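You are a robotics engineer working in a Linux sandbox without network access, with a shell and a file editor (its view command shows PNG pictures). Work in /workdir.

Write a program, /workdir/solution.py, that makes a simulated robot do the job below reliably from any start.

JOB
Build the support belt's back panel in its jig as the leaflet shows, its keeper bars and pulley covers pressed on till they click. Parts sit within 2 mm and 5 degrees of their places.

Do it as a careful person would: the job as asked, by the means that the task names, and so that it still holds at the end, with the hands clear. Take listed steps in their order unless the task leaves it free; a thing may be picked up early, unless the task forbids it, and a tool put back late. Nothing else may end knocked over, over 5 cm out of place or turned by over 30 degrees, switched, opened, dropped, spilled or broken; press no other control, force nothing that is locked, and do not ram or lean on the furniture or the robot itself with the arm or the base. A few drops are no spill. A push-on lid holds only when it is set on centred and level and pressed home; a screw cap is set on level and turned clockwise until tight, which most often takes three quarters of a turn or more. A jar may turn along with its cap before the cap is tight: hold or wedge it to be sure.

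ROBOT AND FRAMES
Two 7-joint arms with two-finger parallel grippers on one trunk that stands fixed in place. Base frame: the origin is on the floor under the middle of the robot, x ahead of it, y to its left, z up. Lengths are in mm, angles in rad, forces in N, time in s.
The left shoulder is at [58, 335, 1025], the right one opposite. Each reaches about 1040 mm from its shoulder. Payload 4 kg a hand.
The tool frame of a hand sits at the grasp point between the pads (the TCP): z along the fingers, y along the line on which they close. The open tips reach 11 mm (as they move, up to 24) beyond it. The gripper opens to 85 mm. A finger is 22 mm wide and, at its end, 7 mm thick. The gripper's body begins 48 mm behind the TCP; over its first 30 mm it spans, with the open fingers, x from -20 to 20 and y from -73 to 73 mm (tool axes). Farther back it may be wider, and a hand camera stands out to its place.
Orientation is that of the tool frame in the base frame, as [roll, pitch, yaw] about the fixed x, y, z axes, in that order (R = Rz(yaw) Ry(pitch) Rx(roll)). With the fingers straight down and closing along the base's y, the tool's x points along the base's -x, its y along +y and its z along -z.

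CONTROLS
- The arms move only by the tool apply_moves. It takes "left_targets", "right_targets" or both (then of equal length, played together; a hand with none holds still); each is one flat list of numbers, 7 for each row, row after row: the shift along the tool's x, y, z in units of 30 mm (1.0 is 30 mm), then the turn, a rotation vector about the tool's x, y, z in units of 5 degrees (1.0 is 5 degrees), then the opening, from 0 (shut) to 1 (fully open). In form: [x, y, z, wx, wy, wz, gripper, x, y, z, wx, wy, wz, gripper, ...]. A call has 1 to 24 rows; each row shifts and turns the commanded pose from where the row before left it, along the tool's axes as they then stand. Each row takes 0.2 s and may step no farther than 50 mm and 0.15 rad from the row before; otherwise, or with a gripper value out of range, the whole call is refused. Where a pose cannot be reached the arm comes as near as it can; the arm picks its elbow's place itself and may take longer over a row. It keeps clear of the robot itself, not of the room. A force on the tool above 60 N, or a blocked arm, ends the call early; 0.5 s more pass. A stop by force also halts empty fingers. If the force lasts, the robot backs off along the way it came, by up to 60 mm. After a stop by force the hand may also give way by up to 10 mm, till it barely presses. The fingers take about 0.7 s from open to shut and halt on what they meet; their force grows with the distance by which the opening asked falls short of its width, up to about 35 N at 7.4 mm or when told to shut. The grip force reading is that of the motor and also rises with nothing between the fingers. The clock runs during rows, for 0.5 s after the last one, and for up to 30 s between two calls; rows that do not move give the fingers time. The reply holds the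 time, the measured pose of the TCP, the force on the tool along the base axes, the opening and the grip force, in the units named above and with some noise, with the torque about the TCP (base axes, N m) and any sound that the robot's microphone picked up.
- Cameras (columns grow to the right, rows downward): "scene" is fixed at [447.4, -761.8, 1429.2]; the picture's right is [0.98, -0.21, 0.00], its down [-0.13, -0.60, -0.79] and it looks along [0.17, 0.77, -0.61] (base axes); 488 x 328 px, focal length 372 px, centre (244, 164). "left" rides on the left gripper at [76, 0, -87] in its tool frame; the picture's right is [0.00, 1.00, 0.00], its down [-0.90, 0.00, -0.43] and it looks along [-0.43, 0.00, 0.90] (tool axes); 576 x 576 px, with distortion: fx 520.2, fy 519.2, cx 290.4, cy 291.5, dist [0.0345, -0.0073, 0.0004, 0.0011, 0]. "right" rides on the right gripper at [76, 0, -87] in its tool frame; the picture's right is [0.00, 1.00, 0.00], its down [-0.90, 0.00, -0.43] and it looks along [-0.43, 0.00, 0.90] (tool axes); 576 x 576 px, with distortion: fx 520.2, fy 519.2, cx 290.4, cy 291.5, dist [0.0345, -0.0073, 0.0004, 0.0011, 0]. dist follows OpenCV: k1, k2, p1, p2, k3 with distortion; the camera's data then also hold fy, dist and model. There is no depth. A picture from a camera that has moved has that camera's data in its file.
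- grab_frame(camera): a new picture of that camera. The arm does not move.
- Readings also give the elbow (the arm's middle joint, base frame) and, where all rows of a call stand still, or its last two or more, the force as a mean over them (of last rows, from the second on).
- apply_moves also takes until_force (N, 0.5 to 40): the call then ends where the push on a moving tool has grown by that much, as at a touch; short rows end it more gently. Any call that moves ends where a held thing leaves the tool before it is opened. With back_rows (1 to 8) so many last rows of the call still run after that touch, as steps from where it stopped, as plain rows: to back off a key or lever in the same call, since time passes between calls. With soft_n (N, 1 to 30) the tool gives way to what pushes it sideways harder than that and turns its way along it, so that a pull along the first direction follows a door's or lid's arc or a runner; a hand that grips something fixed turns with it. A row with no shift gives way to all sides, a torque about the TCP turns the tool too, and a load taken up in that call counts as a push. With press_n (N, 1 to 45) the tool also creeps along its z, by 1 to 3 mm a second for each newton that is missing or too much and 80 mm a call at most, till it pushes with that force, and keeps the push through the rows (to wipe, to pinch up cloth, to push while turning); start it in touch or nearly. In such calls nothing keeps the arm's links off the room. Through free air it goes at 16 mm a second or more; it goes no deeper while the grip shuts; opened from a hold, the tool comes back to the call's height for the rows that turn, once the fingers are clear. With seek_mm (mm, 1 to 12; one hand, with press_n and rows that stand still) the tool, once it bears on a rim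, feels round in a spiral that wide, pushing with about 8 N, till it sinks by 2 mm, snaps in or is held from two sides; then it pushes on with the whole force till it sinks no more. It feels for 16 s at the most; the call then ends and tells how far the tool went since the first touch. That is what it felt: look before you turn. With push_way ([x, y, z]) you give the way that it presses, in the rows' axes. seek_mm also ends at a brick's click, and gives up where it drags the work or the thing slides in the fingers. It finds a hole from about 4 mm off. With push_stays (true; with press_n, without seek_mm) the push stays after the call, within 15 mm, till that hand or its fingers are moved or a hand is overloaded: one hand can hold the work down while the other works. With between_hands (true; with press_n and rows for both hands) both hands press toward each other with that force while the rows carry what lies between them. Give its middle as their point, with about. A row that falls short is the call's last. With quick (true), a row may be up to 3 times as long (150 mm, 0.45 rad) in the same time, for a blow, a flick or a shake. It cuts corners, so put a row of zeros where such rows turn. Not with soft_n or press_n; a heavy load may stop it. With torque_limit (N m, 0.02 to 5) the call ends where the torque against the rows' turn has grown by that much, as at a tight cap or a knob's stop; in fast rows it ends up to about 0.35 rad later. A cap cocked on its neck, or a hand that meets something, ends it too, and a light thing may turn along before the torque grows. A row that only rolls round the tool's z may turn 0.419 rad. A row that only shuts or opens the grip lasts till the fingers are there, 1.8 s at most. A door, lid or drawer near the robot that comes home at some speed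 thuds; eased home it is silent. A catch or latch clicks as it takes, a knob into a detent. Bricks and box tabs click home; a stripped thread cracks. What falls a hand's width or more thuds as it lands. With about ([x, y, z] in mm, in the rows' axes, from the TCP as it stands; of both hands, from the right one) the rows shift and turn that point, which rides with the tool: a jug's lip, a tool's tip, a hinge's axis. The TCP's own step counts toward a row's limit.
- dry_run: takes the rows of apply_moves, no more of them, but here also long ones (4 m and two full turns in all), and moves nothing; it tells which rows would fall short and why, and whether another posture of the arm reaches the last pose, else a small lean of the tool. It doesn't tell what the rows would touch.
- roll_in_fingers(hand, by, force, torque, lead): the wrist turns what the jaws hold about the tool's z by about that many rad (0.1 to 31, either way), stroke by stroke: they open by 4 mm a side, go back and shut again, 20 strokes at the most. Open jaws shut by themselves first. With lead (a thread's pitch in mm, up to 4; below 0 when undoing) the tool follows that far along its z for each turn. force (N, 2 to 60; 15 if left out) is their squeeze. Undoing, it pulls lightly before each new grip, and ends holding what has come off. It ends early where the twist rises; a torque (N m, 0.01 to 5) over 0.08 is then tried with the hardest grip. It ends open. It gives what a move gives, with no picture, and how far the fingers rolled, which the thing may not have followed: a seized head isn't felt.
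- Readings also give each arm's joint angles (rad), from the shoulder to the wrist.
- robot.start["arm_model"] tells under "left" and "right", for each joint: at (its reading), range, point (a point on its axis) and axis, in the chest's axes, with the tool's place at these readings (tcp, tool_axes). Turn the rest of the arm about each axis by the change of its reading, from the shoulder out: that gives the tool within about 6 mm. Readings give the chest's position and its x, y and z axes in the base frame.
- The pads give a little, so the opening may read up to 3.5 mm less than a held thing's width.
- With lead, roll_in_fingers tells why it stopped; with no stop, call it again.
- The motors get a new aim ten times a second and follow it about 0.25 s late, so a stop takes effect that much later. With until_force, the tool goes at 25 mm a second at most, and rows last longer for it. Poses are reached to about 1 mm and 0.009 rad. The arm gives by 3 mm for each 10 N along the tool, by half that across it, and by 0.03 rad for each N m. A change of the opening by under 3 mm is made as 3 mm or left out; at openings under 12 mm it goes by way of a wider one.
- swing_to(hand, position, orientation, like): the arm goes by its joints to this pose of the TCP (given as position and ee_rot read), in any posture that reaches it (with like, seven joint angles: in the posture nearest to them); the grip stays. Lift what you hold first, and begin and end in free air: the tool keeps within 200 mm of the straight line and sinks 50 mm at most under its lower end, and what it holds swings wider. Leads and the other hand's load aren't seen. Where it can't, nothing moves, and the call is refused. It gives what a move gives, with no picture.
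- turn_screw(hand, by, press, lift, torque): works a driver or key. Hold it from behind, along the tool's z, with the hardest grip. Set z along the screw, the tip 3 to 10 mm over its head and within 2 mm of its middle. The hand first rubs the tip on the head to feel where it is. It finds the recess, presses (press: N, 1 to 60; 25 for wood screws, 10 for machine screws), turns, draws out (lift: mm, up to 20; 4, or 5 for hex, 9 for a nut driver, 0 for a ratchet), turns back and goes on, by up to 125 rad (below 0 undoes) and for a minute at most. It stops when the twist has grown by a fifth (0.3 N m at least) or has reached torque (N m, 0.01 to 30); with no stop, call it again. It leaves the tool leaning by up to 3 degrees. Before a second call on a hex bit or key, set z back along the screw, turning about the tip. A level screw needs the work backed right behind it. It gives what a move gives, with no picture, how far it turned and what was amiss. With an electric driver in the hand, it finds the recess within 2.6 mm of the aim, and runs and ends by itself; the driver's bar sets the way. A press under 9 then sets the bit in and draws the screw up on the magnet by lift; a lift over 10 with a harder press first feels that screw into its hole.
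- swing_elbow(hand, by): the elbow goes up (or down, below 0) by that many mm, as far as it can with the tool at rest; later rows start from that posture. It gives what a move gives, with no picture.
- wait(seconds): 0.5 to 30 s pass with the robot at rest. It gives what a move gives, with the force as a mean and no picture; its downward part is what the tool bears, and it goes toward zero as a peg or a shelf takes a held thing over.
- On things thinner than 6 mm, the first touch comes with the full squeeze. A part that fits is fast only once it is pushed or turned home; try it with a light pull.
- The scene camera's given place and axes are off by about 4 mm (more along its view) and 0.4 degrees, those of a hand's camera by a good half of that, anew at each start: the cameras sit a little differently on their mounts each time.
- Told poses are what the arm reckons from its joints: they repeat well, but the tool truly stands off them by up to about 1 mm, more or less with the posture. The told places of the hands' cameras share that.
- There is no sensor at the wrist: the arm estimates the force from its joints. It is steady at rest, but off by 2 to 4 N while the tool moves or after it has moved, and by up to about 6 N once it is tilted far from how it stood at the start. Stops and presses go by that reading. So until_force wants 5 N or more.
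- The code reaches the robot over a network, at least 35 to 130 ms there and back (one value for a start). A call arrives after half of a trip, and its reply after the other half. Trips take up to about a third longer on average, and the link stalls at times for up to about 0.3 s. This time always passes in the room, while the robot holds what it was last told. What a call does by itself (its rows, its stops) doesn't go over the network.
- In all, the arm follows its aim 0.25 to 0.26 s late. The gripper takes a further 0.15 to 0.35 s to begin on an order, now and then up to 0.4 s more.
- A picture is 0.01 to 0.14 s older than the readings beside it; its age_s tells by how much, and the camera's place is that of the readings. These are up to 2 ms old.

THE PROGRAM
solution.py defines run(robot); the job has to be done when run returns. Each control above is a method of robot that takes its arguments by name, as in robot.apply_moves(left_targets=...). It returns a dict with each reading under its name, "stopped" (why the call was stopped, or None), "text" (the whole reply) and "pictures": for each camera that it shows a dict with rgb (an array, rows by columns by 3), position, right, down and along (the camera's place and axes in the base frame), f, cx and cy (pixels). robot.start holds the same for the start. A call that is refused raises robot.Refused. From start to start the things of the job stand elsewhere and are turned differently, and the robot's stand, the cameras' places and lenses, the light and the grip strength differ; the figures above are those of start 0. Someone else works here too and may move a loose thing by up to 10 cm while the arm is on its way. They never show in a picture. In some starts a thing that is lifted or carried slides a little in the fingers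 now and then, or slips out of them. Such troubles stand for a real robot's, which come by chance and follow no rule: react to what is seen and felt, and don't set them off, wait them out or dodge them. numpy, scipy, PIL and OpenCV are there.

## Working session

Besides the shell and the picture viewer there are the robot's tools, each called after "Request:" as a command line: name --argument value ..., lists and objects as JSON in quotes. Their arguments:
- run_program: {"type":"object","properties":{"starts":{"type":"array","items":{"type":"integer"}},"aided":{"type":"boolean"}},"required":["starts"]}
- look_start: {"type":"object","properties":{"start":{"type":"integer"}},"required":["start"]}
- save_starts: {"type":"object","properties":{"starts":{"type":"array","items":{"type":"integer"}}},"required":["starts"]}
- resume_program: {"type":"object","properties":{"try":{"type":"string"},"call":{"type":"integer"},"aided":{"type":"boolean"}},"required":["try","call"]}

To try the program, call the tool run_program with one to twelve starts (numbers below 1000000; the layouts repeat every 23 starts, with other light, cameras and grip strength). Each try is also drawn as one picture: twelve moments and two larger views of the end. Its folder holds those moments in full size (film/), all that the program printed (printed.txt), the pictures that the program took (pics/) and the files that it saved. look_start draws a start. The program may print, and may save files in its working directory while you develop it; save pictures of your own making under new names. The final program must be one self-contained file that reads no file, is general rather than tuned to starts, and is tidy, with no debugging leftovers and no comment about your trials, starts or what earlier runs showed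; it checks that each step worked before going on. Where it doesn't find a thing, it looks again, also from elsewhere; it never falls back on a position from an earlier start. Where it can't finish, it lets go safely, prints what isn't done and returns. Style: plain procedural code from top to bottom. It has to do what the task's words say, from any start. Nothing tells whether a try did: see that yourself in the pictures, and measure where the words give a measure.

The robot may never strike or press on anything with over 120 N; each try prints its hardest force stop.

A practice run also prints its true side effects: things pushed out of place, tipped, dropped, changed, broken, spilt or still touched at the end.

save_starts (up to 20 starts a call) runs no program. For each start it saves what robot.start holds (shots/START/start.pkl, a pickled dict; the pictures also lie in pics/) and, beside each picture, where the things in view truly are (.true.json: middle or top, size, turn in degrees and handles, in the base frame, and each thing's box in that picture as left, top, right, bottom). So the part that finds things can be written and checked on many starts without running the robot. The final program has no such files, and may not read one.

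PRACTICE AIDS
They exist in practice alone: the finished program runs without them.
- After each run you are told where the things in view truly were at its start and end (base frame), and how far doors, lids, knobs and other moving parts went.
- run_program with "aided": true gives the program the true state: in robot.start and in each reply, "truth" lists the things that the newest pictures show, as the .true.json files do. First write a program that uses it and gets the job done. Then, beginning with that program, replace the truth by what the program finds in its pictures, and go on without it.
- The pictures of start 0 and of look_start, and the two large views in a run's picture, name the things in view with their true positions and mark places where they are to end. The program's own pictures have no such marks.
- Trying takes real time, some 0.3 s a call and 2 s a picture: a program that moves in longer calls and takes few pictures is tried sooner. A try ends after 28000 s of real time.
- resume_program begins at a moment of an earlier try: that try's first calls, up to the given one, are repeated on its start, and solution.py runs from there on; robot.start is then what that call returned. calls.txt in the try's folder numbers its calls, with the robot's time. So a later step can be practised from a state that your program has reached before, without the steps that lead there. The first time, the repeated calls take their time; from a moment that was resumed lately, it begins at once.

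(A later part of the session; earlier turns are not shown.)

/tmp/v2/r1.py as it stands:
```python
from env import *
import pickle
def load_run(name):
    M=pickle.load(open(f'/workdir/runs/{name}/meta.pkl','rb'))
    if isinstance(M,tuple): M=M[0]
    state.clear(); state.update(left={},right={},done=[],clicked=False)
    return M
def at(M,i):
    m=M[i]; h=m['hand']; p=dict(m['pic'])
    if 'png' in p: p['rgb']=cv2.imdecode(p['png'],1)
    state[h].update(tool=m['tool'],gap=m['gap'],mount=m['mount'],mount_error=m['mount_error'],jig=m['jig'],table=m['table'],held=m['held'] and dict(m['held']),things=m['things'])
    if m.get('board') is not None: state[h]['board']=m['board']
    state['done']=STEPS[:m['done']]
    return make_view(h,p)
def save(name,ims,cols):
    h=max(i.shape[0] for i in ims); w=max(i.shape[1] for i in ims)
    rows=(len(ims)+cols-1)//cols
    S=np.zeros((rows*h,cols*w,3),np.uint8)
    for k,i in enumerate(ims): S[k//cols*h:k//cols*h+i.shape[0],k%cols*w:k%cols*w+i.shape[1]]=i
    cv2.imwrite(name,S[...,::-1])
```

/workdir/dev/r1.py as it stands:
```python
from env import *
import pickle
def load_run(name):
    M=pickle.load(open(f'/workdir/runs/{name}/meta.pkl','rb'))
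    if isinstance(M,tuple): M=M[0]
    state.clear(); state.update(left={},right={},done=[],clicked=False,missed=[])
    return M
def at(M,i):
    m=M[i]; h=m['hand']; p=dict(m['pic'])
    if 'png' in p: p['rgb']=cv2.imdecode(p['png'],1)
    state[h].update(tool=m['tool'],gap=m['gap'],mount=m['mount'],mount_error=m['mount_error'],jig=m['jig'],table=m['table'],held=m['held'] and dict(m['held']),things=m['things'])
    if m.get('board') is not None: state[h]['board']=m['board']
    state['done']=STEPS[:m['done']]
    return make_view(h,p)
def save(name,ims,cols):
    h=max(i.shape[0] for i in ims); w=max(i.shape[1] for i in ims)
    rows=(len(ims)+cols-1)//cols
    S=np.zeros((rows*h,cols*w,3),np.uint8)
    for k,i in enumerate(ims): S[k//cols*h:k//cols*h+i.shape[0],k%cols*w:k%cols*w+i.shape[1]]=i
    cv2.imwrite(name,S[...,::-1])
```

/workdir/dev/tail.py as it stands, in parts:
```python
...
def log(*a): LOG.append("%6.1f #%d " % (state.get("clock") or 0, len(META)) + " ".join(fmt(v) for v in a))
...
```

```bash
cd /workdir; for s in 308 310 313; do echo "== $s"; awk '/===== cover/{c++} c>=1' runs/034_start$s/log.txt | grep -v "survey\|review pulley True.* 0.[789]" | cut -c1-210 | head -52; done
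```

```text
== 308
 733.2 #138 ===== cover [  0.  108.   24.5]
 744.4 #142 part [ 717.08 -226.01  747.75] 85.24 0.00 (0.74 True 44 [ 0.42 -0.   -0.91 -3.5   0.   27.26])
 747.7 #143 hover [-0.3  -0.16 -0.07] [-0.03 -0.    0.07] 0.93
 752.3 #143 gripped 32.00 [0.37 0.42 0.89] [ 1.9 -0.9  0.7]
 761.8 #143   move right [611.1 162.8 818.8] off [-21.59  -0.13   0.87] CHAOS DROP cover
 761.8 #143 SETBACK the cover is not between the fingers
 775.6 #147 part [588.52 123.34 748.43] 12.45 12.04 (0.57 True 44 [ 0.42 -0.   -0.91 -3.5  -0.   27.26])
 777.6 #148 hover [ 0.16 -0.04 -0.11] [-0.03 -0.01 -0.08] 0.93
 782.8 #148 gripped 32.00 [-0.27  0.85  0.03] [ 1.1  1.7 -2.4]
 789.4 #148   move right [717.3 162.5 816.9] off [-0.1  -0.17 -0.16] CHAOS DROP cover
 789.4 #148 SETBACK the cover is not between the fingers
 794.2 #149 review pulley True [-0.08  0.57] 0.57
 797.8 #151 misfit pulley [ 0.01 -0.33  2.5 ] [0.02 0.35 3.36] 0.53
 806.4 #154 part [698.01 140.84 760.38] -22.29 21.69 (6.83 True 40 [  0.42  -0.06  -0.9  -19.5    1.56  30.2 ])
 810.2 #155 hover [ 0.09  0.19 -0.02] [-0.05  0.01 -0.3 ] 0.78
 816.5 #155 gripped 32.00 [-0.4  -0.03  0.73] [1.2 1.3 2.6]
 820.6 #156 held [-3.81  0.3  -5.66] [ 3.15 19.   -0.58] 0.86 loose z -5.7 pitch 18.7 SLID
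 820.6 #156 shell [720.47  54.33 739.59] -0.15 [ 0.02  0.1  -0.08]
 822.6 #157 held [0.07 0.01 0.01] [ 0.   -0.    0.05] 0.85 loose z 0.1 pitch -0.0 
 822.6 #157 shell [720.27  54.14 739.74] -0.17 [-0.21 -0.2   0.15]
 825.2 #157   move right [693.1 164.2 795.7] off [-0.34  0.69  2.5 ] 
 825.2 #157 insert cover 0 short 2.0 [-0.34  0.69] [2.2 3.  3.7]
 834.8 #157   move right [720.5 162.4 800.1] off [0.   0.36 3.5 ] stopped in row 6 (right hand): the force on the tool changed by as much as was asked; the 
 834.8 #157 press from 1.5 False
 836.6 #157    heard: snap
 836.6 #157 pressed 0 22 [-0.2  -0.64  0.4 ] [ 3.9  0.5 19.3] True
 837.8 #157   move right [716.  159.1 799. ] off [ -4.3   -2.3  -20.75] 
 841.8 #159 misfit cover [0.14 0.37 1.6 ] [0.26 0.69 2.58] 0.72
 841.8 #159 ===== cover [   0.  -108.    24.5]
 853.1 #163 part [ 810.7  -270.85  747.75] -19.76 0.00 (0.40 True 44 [ 0.42 -0.   -0.91 -3.5  -0.   27.26])
 855.4 #164 hover [-0.06  0.21  0.17] [-0.04  0.03  0.07] 0.90
 860.6 #164 gripped 32.00 [0.38 0.15 0.39] [ 1.8  0.2 -0.4]
 866.2 #165 held [-0.18 -0.43 -0.  ] [ 0.   -0.   -0.05] 0.89 loose z -3.2 pitch 1.7 
 866.2 #165 shell [719.1   54.4  739.86] 0.15 [-0.59  0.49  0.38]
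 868.1 #166 held [ 0.19  0.03 -0.  ] [ 0.   -0.    0.15] 0.90 loose z -3.2 pitch 0.1 
 868.1 #166 shell [719.08  53.85 739.91] 0.00 [-0.02 -0.55  0.05]
 870.6 #166   move right [716.1 -54.4 797.3] off [ 0.23 -0.65  5.75] stopped in row 7 (right hand): the force on the tool changed by as much as was asked; the 
 870.6 #166 insert cover 0 short 5.3 [ 0.23 -0.65] [1.3 0.2 0.9]
 871.6 #167 held [ 0.07 -0.02 -0.  ] [ 0.   -0.    0.04] 0.91 loose z -3.1 pitch -0.2 
 871.6 #167 shell [718.88  54.03 739.77] 0.03 [-0.2   0.17 -0.15]
 874.0 #167   move right [716.2 -53.5 797.4] off [0.53 0.05 5.99] stopped in row 7 (right hand): the force on the tool changed by as much as was asked; the 
 874.0 #167 insert cover 1 short 5.5 [0.53 0.05] [0.9 0.8 1.7]
 875.1 #168 held [ 0.02  0.01 -0.  ] [0.   0.   0.01] 0.89 loose z -3.1 pitch -0.3 
 875.1 #168 shell [719.41  54.48 739.78] 0.06 [0.53 0.46 0.01]
 877.5 #168   move right [716.1 -53.6 797.1] off [-0.16 -0.12  5.72] stopped in row 7 (right hand): the force on the tool changed by as much as was asked; the 
 877.5 #168 insert cover 2 short 5.2 [-0.13 -0.47] [ 1.7 -0.7  0.8]
 878.5 #169 held [-0.02  0.   -0.  ] [0.   0.   0.02] 0.90 loose z -3.1 pitch -0.3 
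 878.5 #169 shell [719.15  54.35 739.88] 0.05 [-0.26 -0.13  0.1 ]
 880.9 #169   move right [716.6 -52.9 797.2] off [0.43 0.06 5.68] stopped in row 7 (right hand): the force on the tool changed by as much as was asked; the 
 880.9 #169 insert cover 3 short 5.2 [0.65 0.34] [1.1 0.3 1.3]
 881.9 #170 held [-0.    0.01 -0.  ] [ 0.   -0.   -0.01] 0.87 loose z -3.0 pitch -0.4 
 881.9 #170 shell [719.6   55.15 739.94] 0.04 [0.45 0.8  0.07]
== 310
 877.2 #163 ===== cover [  0.  108.   24.5]
 887.9 #167 part [ 566.58 -280.42  747.56] -71.02 0.00 (0.74 True 44 [ 0.42 -0.   -0.91 -3.5  -0.   27.26])
 891.2 #168 hover [ 0.04 -0.01  0.07] [-0.02  0.09  0.01] 0.89
 896.0 #168 gripped 31.90 [0.16 0.85 0.07] [-0.6  2.4  0.6]
 906.4 #168   move right [695.  161.9 816.4] off [-0.24 -0.65 -0.26] CHAOS DROP cover
 906.4 #168 SETBACK the cover is not between the fingers
 918.9 #172 part [634.25 162.5  753.35] -2.60 6.23 (1.27 True 44 [  0.42  -0.    -0.91 -11.5    0.    27.26])
 921.0 #173 hover [-0.26 -0.18 -0.13] [-0.02 -0.02  0.02] 0.91
 925.8 #173 gripped 31.90 [0.27 0.22 0.15] [-0.2  1.1  1.6]
 931.2 #173   move right [708.8 163.8 816.9] off [-0.19  1.   -0.13] CHAOS DROP cover
 931.2 #173 SETBACK the cover is not between the fingers
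 939.2 #176 misfit pulley [ 1.15 -0.32  1.38] [1.15 0.32 1.52] 0.13
 939.2 #176 REDO pulley
 973.0 #184 SETBACK no pulley was found that can be gripped
1011.3 #193 SETBACK no pulley was found that can be gripped
1050.4 #202 SETBACK no pulley was found that can be gripped
1088.5 #211 SETBACK no pulley was found that can be gripped
1126.7 #220 SETBACK no pulley was found that can be gripped
1163.4 #229 SETBACK no pulley was found that can be gripped
1201.1 #238 SETBACK no pulley was found that can be gripped
1242.3 #247 SETBACK no pulley was found that can be gripped
1284.7 #256 SETBACK no pulley was found that can be gripped
1326.2 #265 SETBACK no pulley was found that can be gripped
== 313
 715.6 #129 ===== cover [  0.  108.   24.5]
 726.4 #133 part [ 639.88 -409.97  748.06] -6.08 0.00 (0.31 True 44 [ 0.42 -0.   -0.91 -3.5   0.   27.26])
 728.5 #134 hover [-0.13 -0.    0.02] [0.01 0.03 0.03] 0.92
 733.1 #134 gripped 32.00 [0.03 0.29 0.48] [ 0.4 -3.1  1.6]
 738.8 #134   move right [ 590.4 -260.3  817.3] off [-105.05 -273.34   -0.49] CHAOS DROP cover
 738.8 #134 SETBACK the cover is not between the fingers
 751.8 #138 part [ 594.05 -321.1   748.06] -4.96 0.00 (0.33 True 44 [ 0.42 -0.   -0.91 -3.5   0.   27.26])
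 753.7 #139 hover [-0.06 -0.19 -0.  ] [-0.    0.02 -0.06] 0.93
 758.5 #139 gripped 32.00 [ 0.12 -0.22  0.38] [ 0.2 -3.1  1.9]
 765.2 #140 held [0.07 0.09 0.02] [ 0.    0.   -0.16] 0.86 loose z 0.4 pitch -0.1 
 765.2 #140 shell [719.34 -94.83 739.92] -0.05 [-0.58 -0.06  0.23]
 767.0 #141 held [-0.02 -0.03  0.02] [0.   0.   0.05] 0.87 loose z 0.4 pitch -0.0 
 767.0 #141 shell [719.78 -94.88 740.22] 0.12 [ 0.44 -0.05  0.3 ]
 769.5 #141 insert cover 0 short 1.5 [0.17 0.06] [-0.9 -2.6  3.2]
 778.7 #141   move right [723.7  15.2 800.3] off [0.22 0.03 3.64] stopped in row 6 (right hand): the force on the tool changed by as much as was asked; the 
 778.7 #141 press from 1.6 False
 780.4 #141 pressed 0 22 [-0.08  0.03  1.34] [-0.7 -2.9 22.2] False
 780.4 #141 press from 1.3 False
 782.2 #141    heard: snap
 782.2 #141 pressed 0 34 [-0.78 -0.27  0.14] [-2.6 -4.1 35.7] True
 783.4 #141   move right [721.3  14.3 799. ] off [ -1.4   -0.6  -21.06] 
 785.3 #141   move right [716.7  11.5 809.5] off [ -4.6   -2.8  -10.56] 
 788.7 #143 misfit cover [0.11 0.11 1.25] [0.22 0.38 1.34] 0.84
 788.7 #143 ===== cover [   0.  -108.    24.5]
 799.1 #147 part [ 796.83 -309.03  748.06] 88.66 0.00 (2.08 True 51 [ 0.41 -0.11 -0.91 -3.38  0.91 27.26])
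 802.0 #148 hover [-0.3   0.17  0.07] [-0.02  0.02 -0.04] 0.95
 806.5 #148 gripped 32.80 [0.43 0.39 2.38] [-0.2 -0.5  2.7]
 812.9 #148   move right [ 698.9 -235.9  819.2] off [-18.08 -32.86  -0.26] CHAOS DROP cover
 812.9 #148 SETBACK the cover is not between the fingers
 825.9 #152 part [ 700.69 -261.82  753.27] 35.66 8.19 (0.58 True 44 [ 0.42 -0.   -0.91 -3.5   0.   27.26])
 827.8 #153 hover [-0.42  0.06  0.18] [ 0.02  0.08 -0.07] 0.93
 832.2 #153 gripped 32.00 [-0.08 -0.24 -0.16] [ 1.3 -1.5  2.2]
 838.2 #153   move right [ 716.7 -203.6  816.5] off [ 0.61 -0.09 -0.41] CHAOS DROP cover
 838.2 #153 SETBACK the cover is not between the fingers
 842.9 #154 review pulley True [0.37 0.01] 0.65
 842.9 #154 review pulley True [0.16 0.11] 0.55
 845.9 #156 misfit pulley [ 0.1   0.75 -0.19] [0.1  0.76 0.72] 0.47
 845.9 #156 REDO pulley
 884.3 #166 not confirmed [ 698.64 -202.78  748.06]
 888.2 #168 not confirmed [621.06 -76.93 756.21]
 888.2 #168 SETBACK no pulley was found that can be gripped
 892.8 #169 review pulley True [ 0.3 -0.1] 0.69
 901.3 #172 not confirmed [ 699.82 -203.4   748.2 ]
 936.7 #181 not confirmed [ 699.12 -204.06  748.23]
 936.7 #181 SETBACK no pulley was found that can be gripped
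 979.5 #192 not confirmed [ 698.54 -203.05  748.12]
 979.5 #192 SETBACK no pulley was found that can be gripped
 984.6 #193 review pulley True [ 0.34 -0.15] 0.64
 987.6 #195 misfit pulley [0.34 0.3  0.33] [0.34 0.31 0.6 ] 0.57
1025.7 #205 not confirmed [ 698.51 -203.15  748.22]
1025.7 #205 SETBACK no pulley was found that can be gripped
1039.2 #209 not confirmed [621.35 -82.96 756.26]
```

```bash
cd /workdir; awk '$1>881' runs/034_start308/log.txt | grep -v "survey\|review pulley True.* 0.[789]" | cut -c1-200 | head -36; echo == 311;  awk '/===== cover/{c++} c>=2' runs/034_start311/log.txt | grep -v "survey\|review pulley True.* 0.[789]" | cut -c1-200 | head -70
```

```text
 881.9 #170 held [-0.    0.01 -0.  ] [ 0.   -0.   -0.01] 0.87 loose z -3.0 pitch -0.4 
 881.9 #170 shell [719.6   55.15 739.94] 0.04 [0.45 0.8  0.07]
 884.6 #170   move right [715.5 -52.7 797.2] off [-0.2  -0.16  5.62] stopped in row 9 (right hand): the force on the tool changed by as much as was asked; the 
 884.6 #170 insert cover 4 short 5.1 [-0.89 -0.26] [ 1.3  0.  -0.2]
 885.6 #171 held [-0.02  0.   -0.  ] [ 0.   -0.    0.01] 0.87 loose z -3.1 pitch -0.3 
 885.6 #171 shell [719.46  55.2  739.72] -0.07 [-0.14  0.05 -0.22]
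 887.7 #171   move right [716.3 -53.  800.9] off [-0.36 -0.2   9.55] stopped in row 5 (right hand): the force on the tool changed by as much as was asked; the 
 887.7 #171 insert cover 5 short 9.0 [ 0.22 -0.61] [ 2.3 -0.1 -1.3]
 888.7 #172 held [-0.05  0.   -0.  ] [ 0.   -0.   -0.01] 0.87 loose z -3.1 pitch -0.3 
 888.7 #172 shell [719.36  55.1  739.69] -0.03 [-0.1  -0.11 -0.04]
 890.9 #172   move right [716.3 -52.5 801.3] off [ 0.34 -0.68  9.98] stopped in row 6 (right hand): the force on the tool changed by as much as was asked; the 
 890.9 #172 insert cover 6 short 9.5 [0.2 0. ] [ 1.8 -1.1 -0.4]
 891.9 #173 held [ 0.02 -0.02 -0.  ] [ 0.   -0.   -0.03] 0.88 loose z -3.1 pitch -0.2 
 891.9 #173 shell [719.72  55.35 739.89] -0.04 [0.36 0.25 0.2 ]
 893.8 #173   move right [716.3 -52.2 801.6] off [ 0.24  0.63 10.07] stopped in row 5 (right hand): the force on the tool changed by as much as was asked; the 
 893.8 #173 insert cover 7 short 9.6 [-0.12  0.03] [ 1.6 -1.4  0.4]
 895.0 #173 lay down [ 630.03 -155.82  748.34] 0.00
 899.3 #173   move right [ 626.4 -154.8  817.7] off [-0.41  0.59  0.29] CHAOS DROP cover
 899.3 #173 SETBACK the cover is not between the fingers
 913.4 #177 part [ 634.99 -145.97  747.75] -4.75 0.00 (0.39 True 44 [ 0.42 -0.   -0.91 -3.5  -0.   27.26])
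 915.0 #178 hover [ 0.06 -0.02  0.08] [-0.02  0.01 -0.04] 0.93
 919.8 #178 gripped 32.00 [-0.26 -0.3  -0.11] [0.8 1.6 0.6]
 926.0 #178   move right [716.  -53.  816.7] off [-0.18  0.   -0.22] CHAOS DROP cover
 926.0 #178 SETBACK the cover is not between the fingers
 934.2 #181 misfit pulley [-0.74  2.18 -1.56] [0.74 2.19 1.86] 0.16
 934.2 #181 REDO pulley
 934.2 #181 review pulley True [0.22 1.16] 0.11
 937.1 #183 misfit pulley [-0.45  2.5  -1.16] [0.45 2.51 1.52] 0.16
 937.1 #183 REDO pulley
 970.2 #191 SETBACK no pulley was found that can be gripped
1009.0 #199 SETBACK no pulley was found that can be gripped
1046.9 #207 SETBACK no pulley was found that can be gripped
1085.2 #215 SETBACK no pulley was found that can be gripped
1123.8 #223 SETBACK no pulley was found that can be gripped
1160.9 #231 SETBACK no pulley was found that can be gripped
1197.5 #239 SETBACK no pulley was found that can be gripped
== 311
 804.8 #149 ===== cover [   0.  -108.    24.5]
 815.8 #153 part [ 778.44 -372.58  748.16] 55.41 0.00 (0.54 True 44 [ 0.42 -0.   -0.91 -3.5   0.   27.26])
 818.4 #154 hover [-0.03 -0.07  0.15] [-0.01  0.06  0.01] 0.91
 823.3 #154 gripped 32.10 [0.01 0.22 0.38] [ 0.5  0.4 -0.8]
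 830.7 #154   move right [ 716.5 -152.8  816.5] off [-0.21 -0.47 -0.96] CHAOS DROP cover
 830.7 #154 SETBACK the cover is not between the fingers
 843.7 #158 part [ 702.17 -180.58  758.48] 1.34 7.57 (2.21 True 44 [  0.42  -0.    -0.91 -27.5   -0.    27.26])
 845.7 #159 hover [-0.14  0.04  0.08] [ 0.04 -0.02  0.08] 0.87
 850.4 #159 gripped 32.10 [ 0.07 -0.07  0.16] [-0.2 -0.1  1. ]
 855.7 #159   move right [ 692.3 -152.5  816.5] off [ 0.3  -0.22 -0.74] CHAOS DROP cover
 855.7 #159 SETBACK the cover is not between the fingers
 869.0 #163 part [ 716.59 -128.28  760.1 ] 0.88 19.84 None
 869.0 #163 DRAG [-10.39   6.     0.  ]
 894.2 #163   move right [ 721.3 -123.7  794.1] off [0.54 0.55 4.54] stopped in row 9 (right hand): the force on the tool changed by as much as was asked; the 
 896.1 #163   move right [ 712.8 -118.7  792.4] off [ 2.3  -0.56 -1.68] 
 897.3 #163   move right [ 710.6 -118.4  816. ] off [-2.2   0.3  -4.16] 
 908.6 #167 part [ 714.65 -126.13  759.73] 1.74 17.79 None
 908.6 #167 DRAG [-12.   0.   0.]
 927.5 #167   move right [ 719.3 -122.2  793.5] off [0.54 0.16 4.22] 
 928.8 #167   move right [ 719.  -122.3  816.3] off [-0.3  -0.1  -3.86] 
 940.1 #171 part [ 714.71 -125.92  759.51] 1.38 17.33 None
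 940.1 #171 DRAG [-12.   0.   0.]
 959.0 #171   move right [ 718.8 -122.2  793.7] off [-0.06  0.01  4.63] stopped in row 9 (right hand): the force on the tool changed by as much as was asked; the 
 962.1 #171   move right [ 706.9 -122.6  816.2] off [-1.5   0.   -3.96] 
 973.4 #175 part [ 707.56 -125.57  759.74] -0.10 17.15 (17.18 False 44 [  0.5    0.27  -0.82 -29.59  -6.75  28.92])
 977.5 #176 hover [-0.29  0.17 -0.16] [0.06 0.02 0.  ] 0.82
 982.4 #176 gripped 0.00 [-0.37  0.02  0.34] [ 1.1 -0.3 -0.9]
 982.4 #176 SETBACK the cover is not between the fingers
 996.5 #180 part [ 707.87 -122.12  755.28] -2.51 0.59 None
 996.5 #180 DRAG [-20.   0.   0.]
1014.4 #180   move right [ 711.9 -120.9  788.2] off [-0.12 -0.11  2.99] stopped in row 9 (right hand): the force on the tool changed by as much as was asked; the 
1016.9 #180   move right [ 694.6 -120.7  788.2] off [2.61 0.13 0.02] 
1018.3 #180   move right [ 691.7 -121.1  815.3] off [-2.9  -0.4  -4.86] 
1029.4 #184 part [ 699.9  -121.47  755.4 ] -1.85 0.71 (14.13 False 44 [  0.5    0.12  -0.86 -29.59  -3.05  29.93])
1033.3 #185 hover [-0.29 -0.6  -0.12] [ 0.11 -0.   -0.15] 0.78
1038.4 #185   move right [ 670.4 -124.3  788.7] off [ 0.77 -0.12  3.67] 
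1038.4 #185 gripped 0.00 [0.81 0.03 3.71] [ 0.8 -1.1  5.1]
1038.4 #185 SETBACK the cover is not between the fingers
1040.7 #185   move right [ 670.2 -123.9  789.9] off [0.38 0.31 3.96] 
1053.2 #189 part [ 701.74 -122.09  755.13] 0.93 0.77 None
1053.2 #189 DRAG [-12.   0.   0.]
1064.2 #189   move right [ 705.8 -121.   788.1] off [-0.15 -0.17  3.04] stopped in row 9 (right hand): the force on the tool changed by as much as was asked; the 
1066.1 #189   move right [ 696.7 -121.5  788.1] off [ 2.81 -0.6   0.  ] 
1067.5 #189   move right [ 693.4 -121.   815.8] off [-3.3   0.5  -4.36] 
1079.0 #193 part [ 699.67 -122.5   755.71] 0.00 1.11 (18.36 False 40 [ -0.26   0.13  -0.96 -23.04  -3.08  29.6 ])
1084.1 #194 hover [ 0.67 -0.46 -0.72] [-0.37 -0.24 -0.08] 0.70
1089.0 #194   move right [ 677.2 -125.1  788.4] off [0.11 1.45 3.22] 
1089.0 #194 gripped 0.00 [0.01 1.48 3.23] [ 1.5 -0.4  3.8]
1089.0 #194 SETBACK the cover is not between the fingers
1091.0 #194   move right [ 677.3 -124.9  789.6] off [0.18 1.29 3.62] 
1104.0 #198 part [ 700.63 -122.47  755.59] 0.55 1.00 None
1104.0 #198 DRAG [-10.39   6.     0.  ]
1116.8 #198   move right [ 705.  -121.4  788.1] off [ 0.23 -0.19  2.58] 
1127.9 #202 part [ 700.56 -122.4   755.2 ] 0.58 0.99 None
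1127.9 #202 DRAG [-10.39  -6.     0.  ]
1140.9 #202   move right [ 704.6 -121.1  788.2] off [-0.12  0.06  3.08] 
```

```bash
cd /workdir/dev; cat show.py; python3 show.py 034_start310 173 174 175; cp ../pics/q1.png ../pics/a1.png; python3 show.py 034_start313 153 154 155; cp ../pics/q1.png ../pics/a2.png; python3 -c "
import cv2,numpy as np
a=cv2.imread('../pics/a1.png');b=cv2.imread('../pics/a2.png');cv2.imwrite('../pics/q1.png',cv2.resize(np.vstack([a,b]),None,fx=.8,fy=.8))"
```

```text
"""show.py RUN i j k ...: raw pictures with the held part drawn"""
from r1 import *
M=load_run(sys.argv[1]); ims=[]
for i in map(int,sys.argv[2:]):
    v=at(M,i); a=state[v['hand']]
    items=[(SHAPE[a['held']['kind']],v['tool']@a['held']['pose'])] if a['held'] else []
    im=draw(v,items); cv2.putText(im,str(i),(5,20),0,0.7,(255,0,0),2); ims.append(im)
save('/workdir/pics/q1.png',ims,3 if len(ims)!=4 else 2)
```

View /workdir/pics/q1.png

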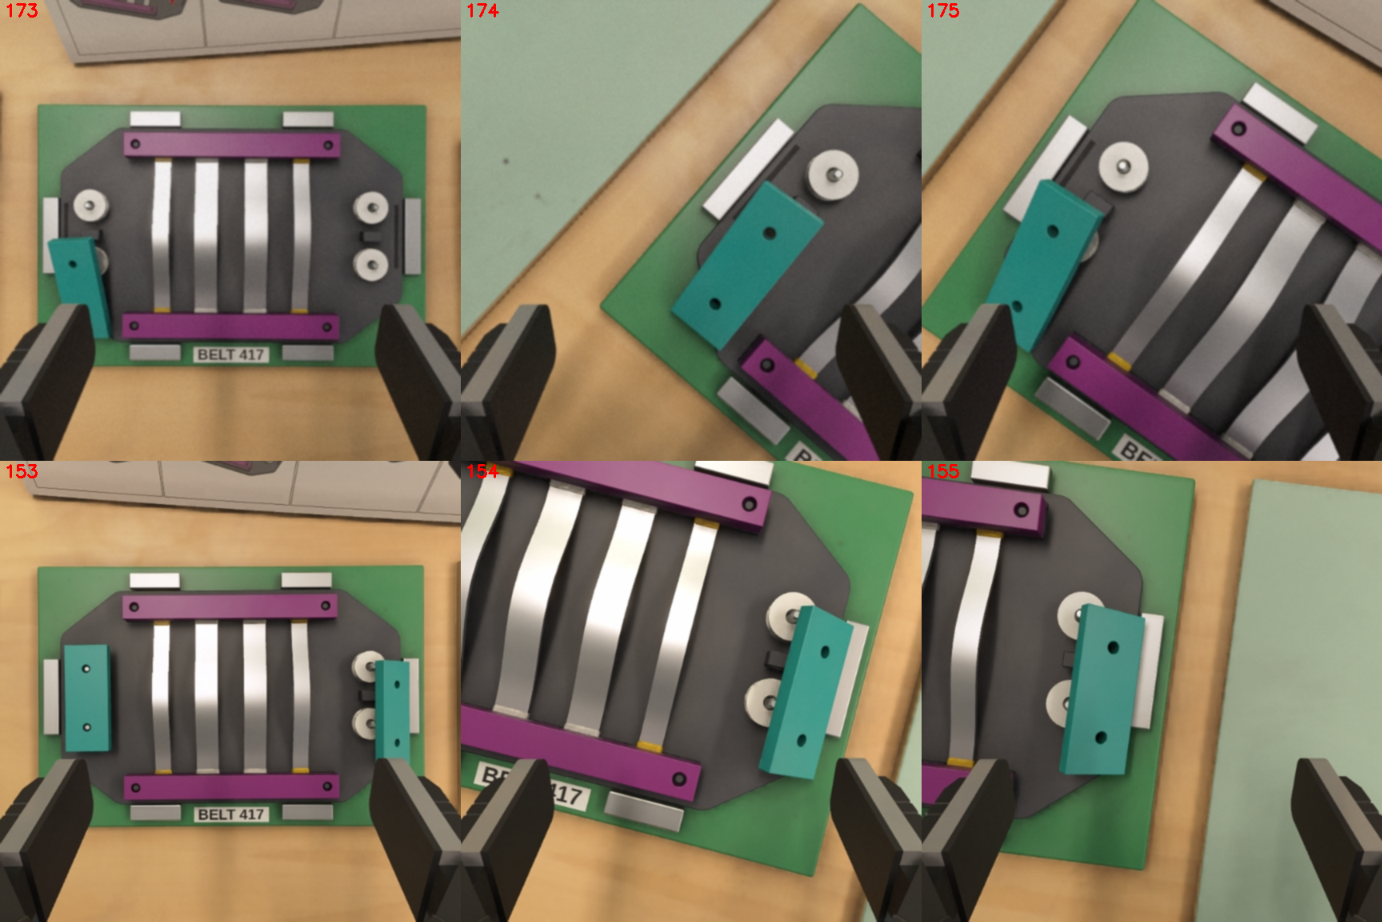

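```bash
cd /workdir; ls -d runs/0[12]*_start* | sed 's/_start.*//' | uniq -c | tr '\n' ' '; echo; grep -H "left the tool\|SLID" runs/01[5-9]*/log.txt runs/02*/log.txt | cut -c1-190 | head -40; python3 - <<'E'
import glob,re,collections,numpy as np
D=collections.defaultdict(list)
for f in glob.glob('/workdir/runs/02[5-9]*/log.txt')+glob.glob('/workdir/runs/03[24]*/log.txt'):
    k=None;first=False
    for l in open(f):
        m=re.search(r'===== ([a-z ]+) \[',l)
        if m:k=m[1]
        if 'gripped' in l: first=True
        m=re.search(r'loose z (\S+) pitch (\S+)',l)
        if m and first: D[k].append((float(m[1]),float(m[2]))); first=False
for k,v in D.items():
    v=np.array(v); print(k,len(v),np.percentile(v[:,0],[0,2,10,50,90,98,100]).round(1),np.percentile(v[:,1],[0,2,10,50,90,98,100]).round(1))
E
```

```text
      1 runs/010       1 runs/011       1 runs/012       1 runs/013       3 runs/014       1 runs/015       4 runs/016       1 runs/017       1 runs/018       1 runs/019       1 runs/020       1 runs/021       5 runs/022       8 runs/023      11 runs/024       1 runs/025       1 runs/026      10 runs/027       6 runs/028       8 runs/029 
runs/016_start2/log.txt: 178.7 #33 held [-0.51  0.2   2.22] [0.17 0.42 0.06] 0.94 loose z 2.2 pitch 0.4 SLID
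runs/016_start2/log.txt: 184.3 #35 held [-0.21 -0.04  1.85] [-0.19  3.42 -0.06] 0.96 loose z 1.9 pitch 3.4 SLID
runs/016_start2/log.txt: 286.4 #54 held [-0.96  0.12  2.39] [-0.29 -0.44  0.13] 0.92 loose z 2.4 pitch -0.4 SLID
runs/016_start2/log.txt: 349.7 #67 held [-0.67  0.19  2.24] [ 0.11  0.28 -0.07] 0.94 loose z 2.2 pitch 0.3 SLID
runs/016_start3/log.txt: 181.7 #36 held [ 0.18  0.09 -1.33] [-0.13 -3.9  -0.14] 0.96 loose z -1.3 pitch -3.9 SLID
runs/016_start3/log.txt: 402.0 #73 held [0.14 0.04 0.96] [ 0.5  -4.15  0.02] 0.92 loose z 1.0 pitch -4.1 SLID
runs/016_start3/log.txt: 688.0 #97 held [ 0.34  0.19 -2.14] [-0.1  -2.16 -0.18] 0.89 loose z -2.1 pitch -2.2 SLID
runs/016_start3/log.txt:1175.3 #140 held [-0.24  0.39 -2.8 ] [-0.3   1.99  0.06] 0.92 loose z -2.8 pitch 2.0 SLID
runs/016_start4/log.txt: 251.4 #49   move left [699.4  62.1 817.8] off [-0.05  4.46 -0.13] stopped in row 24 (left hand): the held thing left the tool; the commanded pose is now the
runs/016_start4/log.txt: 281.0 #53   move left [686.9  14.6 815.5] off [-56.28  15.56  -0.7 ] stopped in row 18 (left hand): the held thing left the tool; the commanded pose is now the
runs/022_start1/log.txt: 326.9 #62 held [-1.91  1.19 -3.5 ] [-1.43 -5.39  0.18] 0.09 loose z -3.5 pitch -5.4 SLID
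runs/022_start4/log.txt: 240.6 #48   move left [699.2  62.9 818.8] off [0.25 5.38 0.37] stopped in row 24 (left hand): the held thing left the tool; the commanded pose is now the
runs/022_start8/log.txt: 173.8 #34 held [-1.09  0.07  0.41] [ 0.44 -3.36 -0.1 ] 0.95 loose z 0.4 pitch -3.4 SLID
runs/022_start8/log.txt: 214.6 #40 held [-1.1   0.07  0.5 ] [ 0.41 -3.1  -0.11] 0.95 loose z 0.5 pitch -3.1 SLID
runs/022_start8/log.txt: 383.1 #66   move left [678.6  -0.4 817.8] off [-7.43 31.07 -0.07] stopped in row 22 (left hand): the held thing left the tool; the commanded pose is now the
runs/023_start7/log.txt: 527.8 #112   move right [ 799.9 -300.8  812.1] off [ 0.01 -0.08 -5.03] stopped in row 5 (right hand): the held thing left the tool; the commanded pose is now the
runs/023_start9/log.txt: 291.1 #62   move left [632.  316.1 823.2] off [-85.34 207.67   0.44] stopped in row 5 (left hand): the held thing left the tool; the commanded pose is now the 
runs/024_start16/log.txt: 441.9 #87   move right [ 709.6 -155.   818.8] off [-24.37   0.16   0.51] stopped in row 8 (right hand): the held thing left the tool; the commanded pose is now the
runs/024_start19/log.txt: 283.2 #58   move left [821.5 288.9 782.3] off [ 1.26 -1.86  6.71] stopped in row 3 (left hand): the held thing left the tool; the commanded pose is now the 
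runs/024_start20/log.txt: 310.6 #63 held [ 1.03  0.14 -3.4 ] [ 0.03 -0.33 -0.08] 0.90 loose z -3.4 pitch -0.3 SLID
runs/024_start20/log.txt: 506.2 #104   move right [ 621.4 -206.1  816.3] off [ -96.6  -369.73   -0.75] stopped in row 5 (right hand): the held thing left the tool; the commanded pose is now 
runs/027_start115/log.txt: 308.8 #59 held [-1.37 -0.03 -3.86] [-0.3   0.74 -0.28] 0.87 loose z -3.9 pitch 0.7 SLID
runs/027_start116/log.txt:  99.2 #16   move left [763.6 -16.5 822.4] off [-2.07 -1.53 -0.37] stopped in row 20 (left hand): the held thing left the tool; the commanded pose is now the
runs/027_start118/log.txt: 209.9 #40   move left [649.7 208.3 822.8] off [-65.47 197.92   0.21] stopped in row 5 (left hand): the held thing left the tool; the commanded pose is now the 
runs/027_start128/log.txt: 151.5 #27   move left [652.5 145.9 822.8] off [-64.19 171.61   0.76] stopped in row 5 (left hand): the held thing left the tool; the commanded pose is now the 
runs/027_start128/log.txt: 307.3 #58   move left [699.7 254.7 818.1] off [-84.88 293.42   0.27] stopped in row 4 (left hand): the held thing left the tool; the commanded pose is now the 
runs/027_start128/log.txt: 415.7 #76 held [-0.46 -0.06 -3.94] [ 0.27  2.46 -0.11] 0.89 loose z -3.9 pitch 2.5 SLID
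runs/027_start128/log.txt: 615.9 #119   move right [ 684.2 -249.5  817.1] off [ -33.11 -312.43    0.38] stopped in row 6 (right hand): the held thing left the tool; the commanded pose is now
runs/027_start134/log.txt: 339.3 #61   move left [817.  287.4 793.2] off [ -0.9   1.7 -29.3] stopped in row 3 (left hand): the held thing left the tool; the commanded pose is now the 
runs/028_start211/log.txt: 266.2 #54   move left [700.9 242.  817.1] off [  0.18 251.32  -0.82] stopped in row 6 (left hand): the held thing left the tool; the commanded pose is now the 
runs/028_start211/log.txt: 353.6 #67   move left [726.3 417.7 815.6] off [103.46  65.52   0.  ] stopped in row 5 (left hand): the held thing left the tool; the commanded pose is now the 
runs/029_start231/log.txt: 339.9 #62 held [-0.62 -0.17 -0.19] [ 0.12 -6.06 -0.06] 0.13 loose z -0.2 pitch -6.0 SLID
runs/029_start231/log.txt: 345.7 #62   move left [630.2 -40.6 771.3] off [-0.09 -0.4   0.17] stopped in row 7 (left hand): the held thing left the tool; the commanded pose is now the 
runs/029_start233/log.txt: 307.7 #59 held [-4.4   0.71 -2.99] [-0.89 -9.46  0.14] 0.06 loose z -3.0 pitch -9.4 SLID
runs/029_start238/log.txt: 243.8 #50   move left [660.5  54.3 824.4] off [-55.86  96.81   0.1 ] stopped in row 4 (left hand): the held thing left the tool; the commanded pose is now the 
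runs/029_start242/log.txt: 310.2 #58 held [0.16 1.01 0.03] [-1.06 -6.83  0.34] 0.18 loose z 0.0 pitch -6.8 SLID
runs/029_start246/log.txt: 476.0 #90   move right [ 677.8 -363.2  817.5] off [0.73 0.34 0.36] stopped in row 6 (right hand): the held thing left the tool; the commanded pose is now the
runs/029_start249/log.txt: 150.5 #30   move left [717.1 -27.4 822.2] off [-0.14 -0.66 -1.02] stopped in row 18 (left hand): the held thing left the tool; the commanded pose is now the
runs/029_start249/log.txt: 347.2 #69   move left [694.8 247.7 816.3] off [ 43.58 320.96  -2.93] stopped in row 8 (left hand): the held thing left the tool; the commanded pose is now the 
wide stay 81 [-2.7 -2.3 -1.   0.   0.6  1.1  1.6] [-2.5 -1.5 -1.1 -0.7  0.1  0.8  1.1]
narrow stay 77 [-3.  -2.  -0.6  0.4  1.4  1.7  1.9] [-3.3 -2.3 -1.6 -0.1  1.   1.1  1.3]
keeper bar 83 [-3.9 -3.3 -1.6 -0.3  0.4  0.9  1.3] [-9.4 -6.3 -0.9 -0.3  0.5  1.7  8.4]
pulley 150 [-0.3 -0.   0.8  1.6  2.1  2.5  3.5] [-10.3 -10.   -9.8  -9.1  -5.   -3.3   3.5]
cover 67 [-5.7 -2.7  0.2  0.6  0.8  1.1  1.5] [-0.7 -0.4 -0.3  0.   0.3  3.7 18.7]
None 1 [0.8 0.8 0.8 0.8 0.8 0.8 0.8] [-0.4 -0.4 -0.4 -0.4 -0.4 -0.4 -0.4]
```

```bash
cd /workdir; awk '/===== narrow/{c++} c>=1' runs/034_start315/log.txt | grep -v "review wide stay True.* 0.[789]" | cut -c1-330 | head -40
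```

```text
 148.7 #28 ===== narrow stay [  0. -54.  14.]
 152.1 #29 survey [690.97 260.61 748.09] ((narrow stay [658. 175. 748.] 0.89) (keeper bar [758. 283. 748.] 0.89) (narrow stay [638. 306. 748.] 0.87) (keeper bar [840. 354. 749.] 0.86))
 161.6 #31 part [636.83 305.86 747.94] 1.43 0.00 (0.35 True 25 [ 0.42 -0.   -0.91 -3.88  0.   33.58])
 164.6 #32 hover [-0.1   0.08  0.02] [ 0.08 -0.02 -0.07] 0.87
 169.3 #32 gripped 12.80 [-0.05 -0.44  0.18] [-0.5  1.1 -1.1]
 175.3 #32   move left [665.  115.2 823.2] off [-52.18 213.64  -0.62] CHAOS DROP narrow stay
 175.3 #32 SETBACK the narrow stay is not between the fingers
 180.8 #33 survey [665.   115.2  748.09] ((keeper bar [758. 283. 749.] 0.91) (keeper bar [839. 354. 748.] 0.80) (narrow stay [657. 175. 748.] 0.67))
 190.5 #35 part [656.77 174.23 747.94] 13.99 0.00 (0.48 True 25 [ 0.42 -0.   -0.91 -3.88  0.   33.58])
 193.3 #36 hover [-0.03 -0.23  0.  ] [-0.01 -0.   -0.03] 0.55
 198.1 #36 gripped 13.60 [ 0.66 -1.16  1.38] [ 2.1 -0.9  1.7]
 205.3 #36   move left [718.2 -98.5 824.2] off [ 0.59 -0.06 -0.81] CHAOS DROP narrow stay
 205.3 #36 SETBACK the narrow stay is not between the fingers
 211.7 #38 survey [718.2  -98.5  748.34] ((narrow stay [704. -80. 748.] 0.75) (wide stay [782. -25. 748.] 0.58) (wide stay [686. -94. 747.] 0.56) (keeper bar [758. 283. 749.] 0.91) (keeper bar [839. 354. 748.] 0.80))
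 220.5 #40 part [701.62 -80.08 756.61] -1.18 1.80 (2.84 True 25 [  0.42  -0.    -0.91 -11.88   0.    36.08])
 225.1 #41 hover [-0.56 -0.31  0.15] [-0.27  0.07  0.02] 0.76
 228.3 #41   move left [690.7 -82.2 797.4] off [ 0.55 -1.48  4.4 ] 
 228.3 #41 SETBACK the fingers met something beside the narrow stay
 231.5 #41   move left [690.1 -81.3 811.9] off [-0.52  1.19 -3.52] 
 232.5 #41   move left [690.1 -80.7 816.6] off [-0.33  1.35 -3.34] 
 237.2 #43 survey [690.7 -82.2 748.4] ((narrow stay [704. -79. 748.] 0.75) (wide stay [723. -45. 750.] 0.59) (wide stay [723. -94. 748.] 0.54) (wide stay [782. -25. 748.] 0.58) (keeper bar [758. 283. 749.] 0.91) (keeper bar [839. 354. 748.] 0.80))
 246.3 #45 part [701.35 -80.   757.01] -1.19 1.51 (3.16 True 25 [  0.42  -0.    -0.91 -19.88   0.    34.58])
 251.9 #46 hover [-0.27 -0.23  0.1 ] [-0.19  0.02  0.09] 0.78
 254.9 #46   move left [682.8 -81.  797.1] off [ 0.8  -0.73  5.07] 
 254.9 #46 SETBACK the fingers met something beside the narrow stay
 258.3 #46   move left [682.3 -80.2 809.8] off [-0.47  1.02 -5.32] 
 263.1 #48 survey [682.8  -81.   748.47] ((narrow stay [704. -79. 748.] 0.76) (wide stay [782. -24. 748.] 0.59) (wide stay [720. -94. 748.] 0.54) (keeper bar [758. 283. 749.] 0.91) (keeper bar [839. 354. 748.] 0.80))
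 271.7 #50 part [701.74 -79.69 756.88] -1.24 1.72 (3.57 True 25 [  0.5   -0.    -0.87 -30.04  -0.    32.36])
 276.4 #51 hover [-0.46 -1.07  0.18] [-0.16 -0.03  0.02] 0.75
 279.7 #51   move left [672.3 -81.9 794.5] off [ 0.2  -1.33  4.48] stopped in row 7 (left hand): the force on the tool changed by as much as was asked; the c
 279.7 #51 SETBACK the fingers met something beside the narrow stay
 287.5 #53 survey [672.3  -81.9  748.33] ((narrow stay [704. -79. 748.] 0.77) (wide stay [720. -95. 748.] 0.56) (wide stay [722. -42. 750.] 0.52) (wide stay [782. -24. 748.] 0.59) (keeper bar [758. 283. 749.] 0.91) (keeper bar [839. 354. 748.] 0.80))
 296.2 #55 part [701.91 -79.78 756.96] -1.24 1.74 (10.47 False 25 [  0.26  -0.    -0.97 -33.19  -0.    28.32])
 302.4 #56 hover [-0.39 -0.33  0.01] [-0.11  0.   -0.02] 0.75
 305.7 #56   move left [669.2 -82.3 791.4] off [ 0.09 -2.55  5.21] stopped in row 7 (left hand): the force on the tool changed by as much as was asked; the c
 305.7 #56 SETBACK the fingers met something beside the narrow stay
 313.3 #58 survey [669.2  -82.3  748.23] ((narrow stay [706. -79. 748.] 0.75) (wide stay [783. -24. 748.] 0.59) (wide stay [723. -94. 749.] 0.56) (keeper bar [758. 283. 749.] 0.91) (keeper bar [839. 354. 748.] 0.80))
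 323.0 #60 part [702.13 -79.05 756.79] -1.37 1.52 (11.55 False 25 [  0.64  -0.    -0.77 -42.19   0.    29.21])
 329.5 #61 hover [-0.53 -0.78  0.16] [-0.02 -0.12  0.03] 0.80
 332.4 #61   move left [660.9 -80.2 791.6] off [ 0.79 -1.04  4.6 ] 
```

```bash
cd /workdir/dev; python3 show.py 034_start315 32 33 35 37 38 39;  python3 -c "
import cv2,numpy as np
a=cv2.imread('../pics/q1.png');cv2.imwrite('../pics/q1.png',cv2.resize(a,None,fx=.8,fy=.8))"
```

```text
(no output)
```

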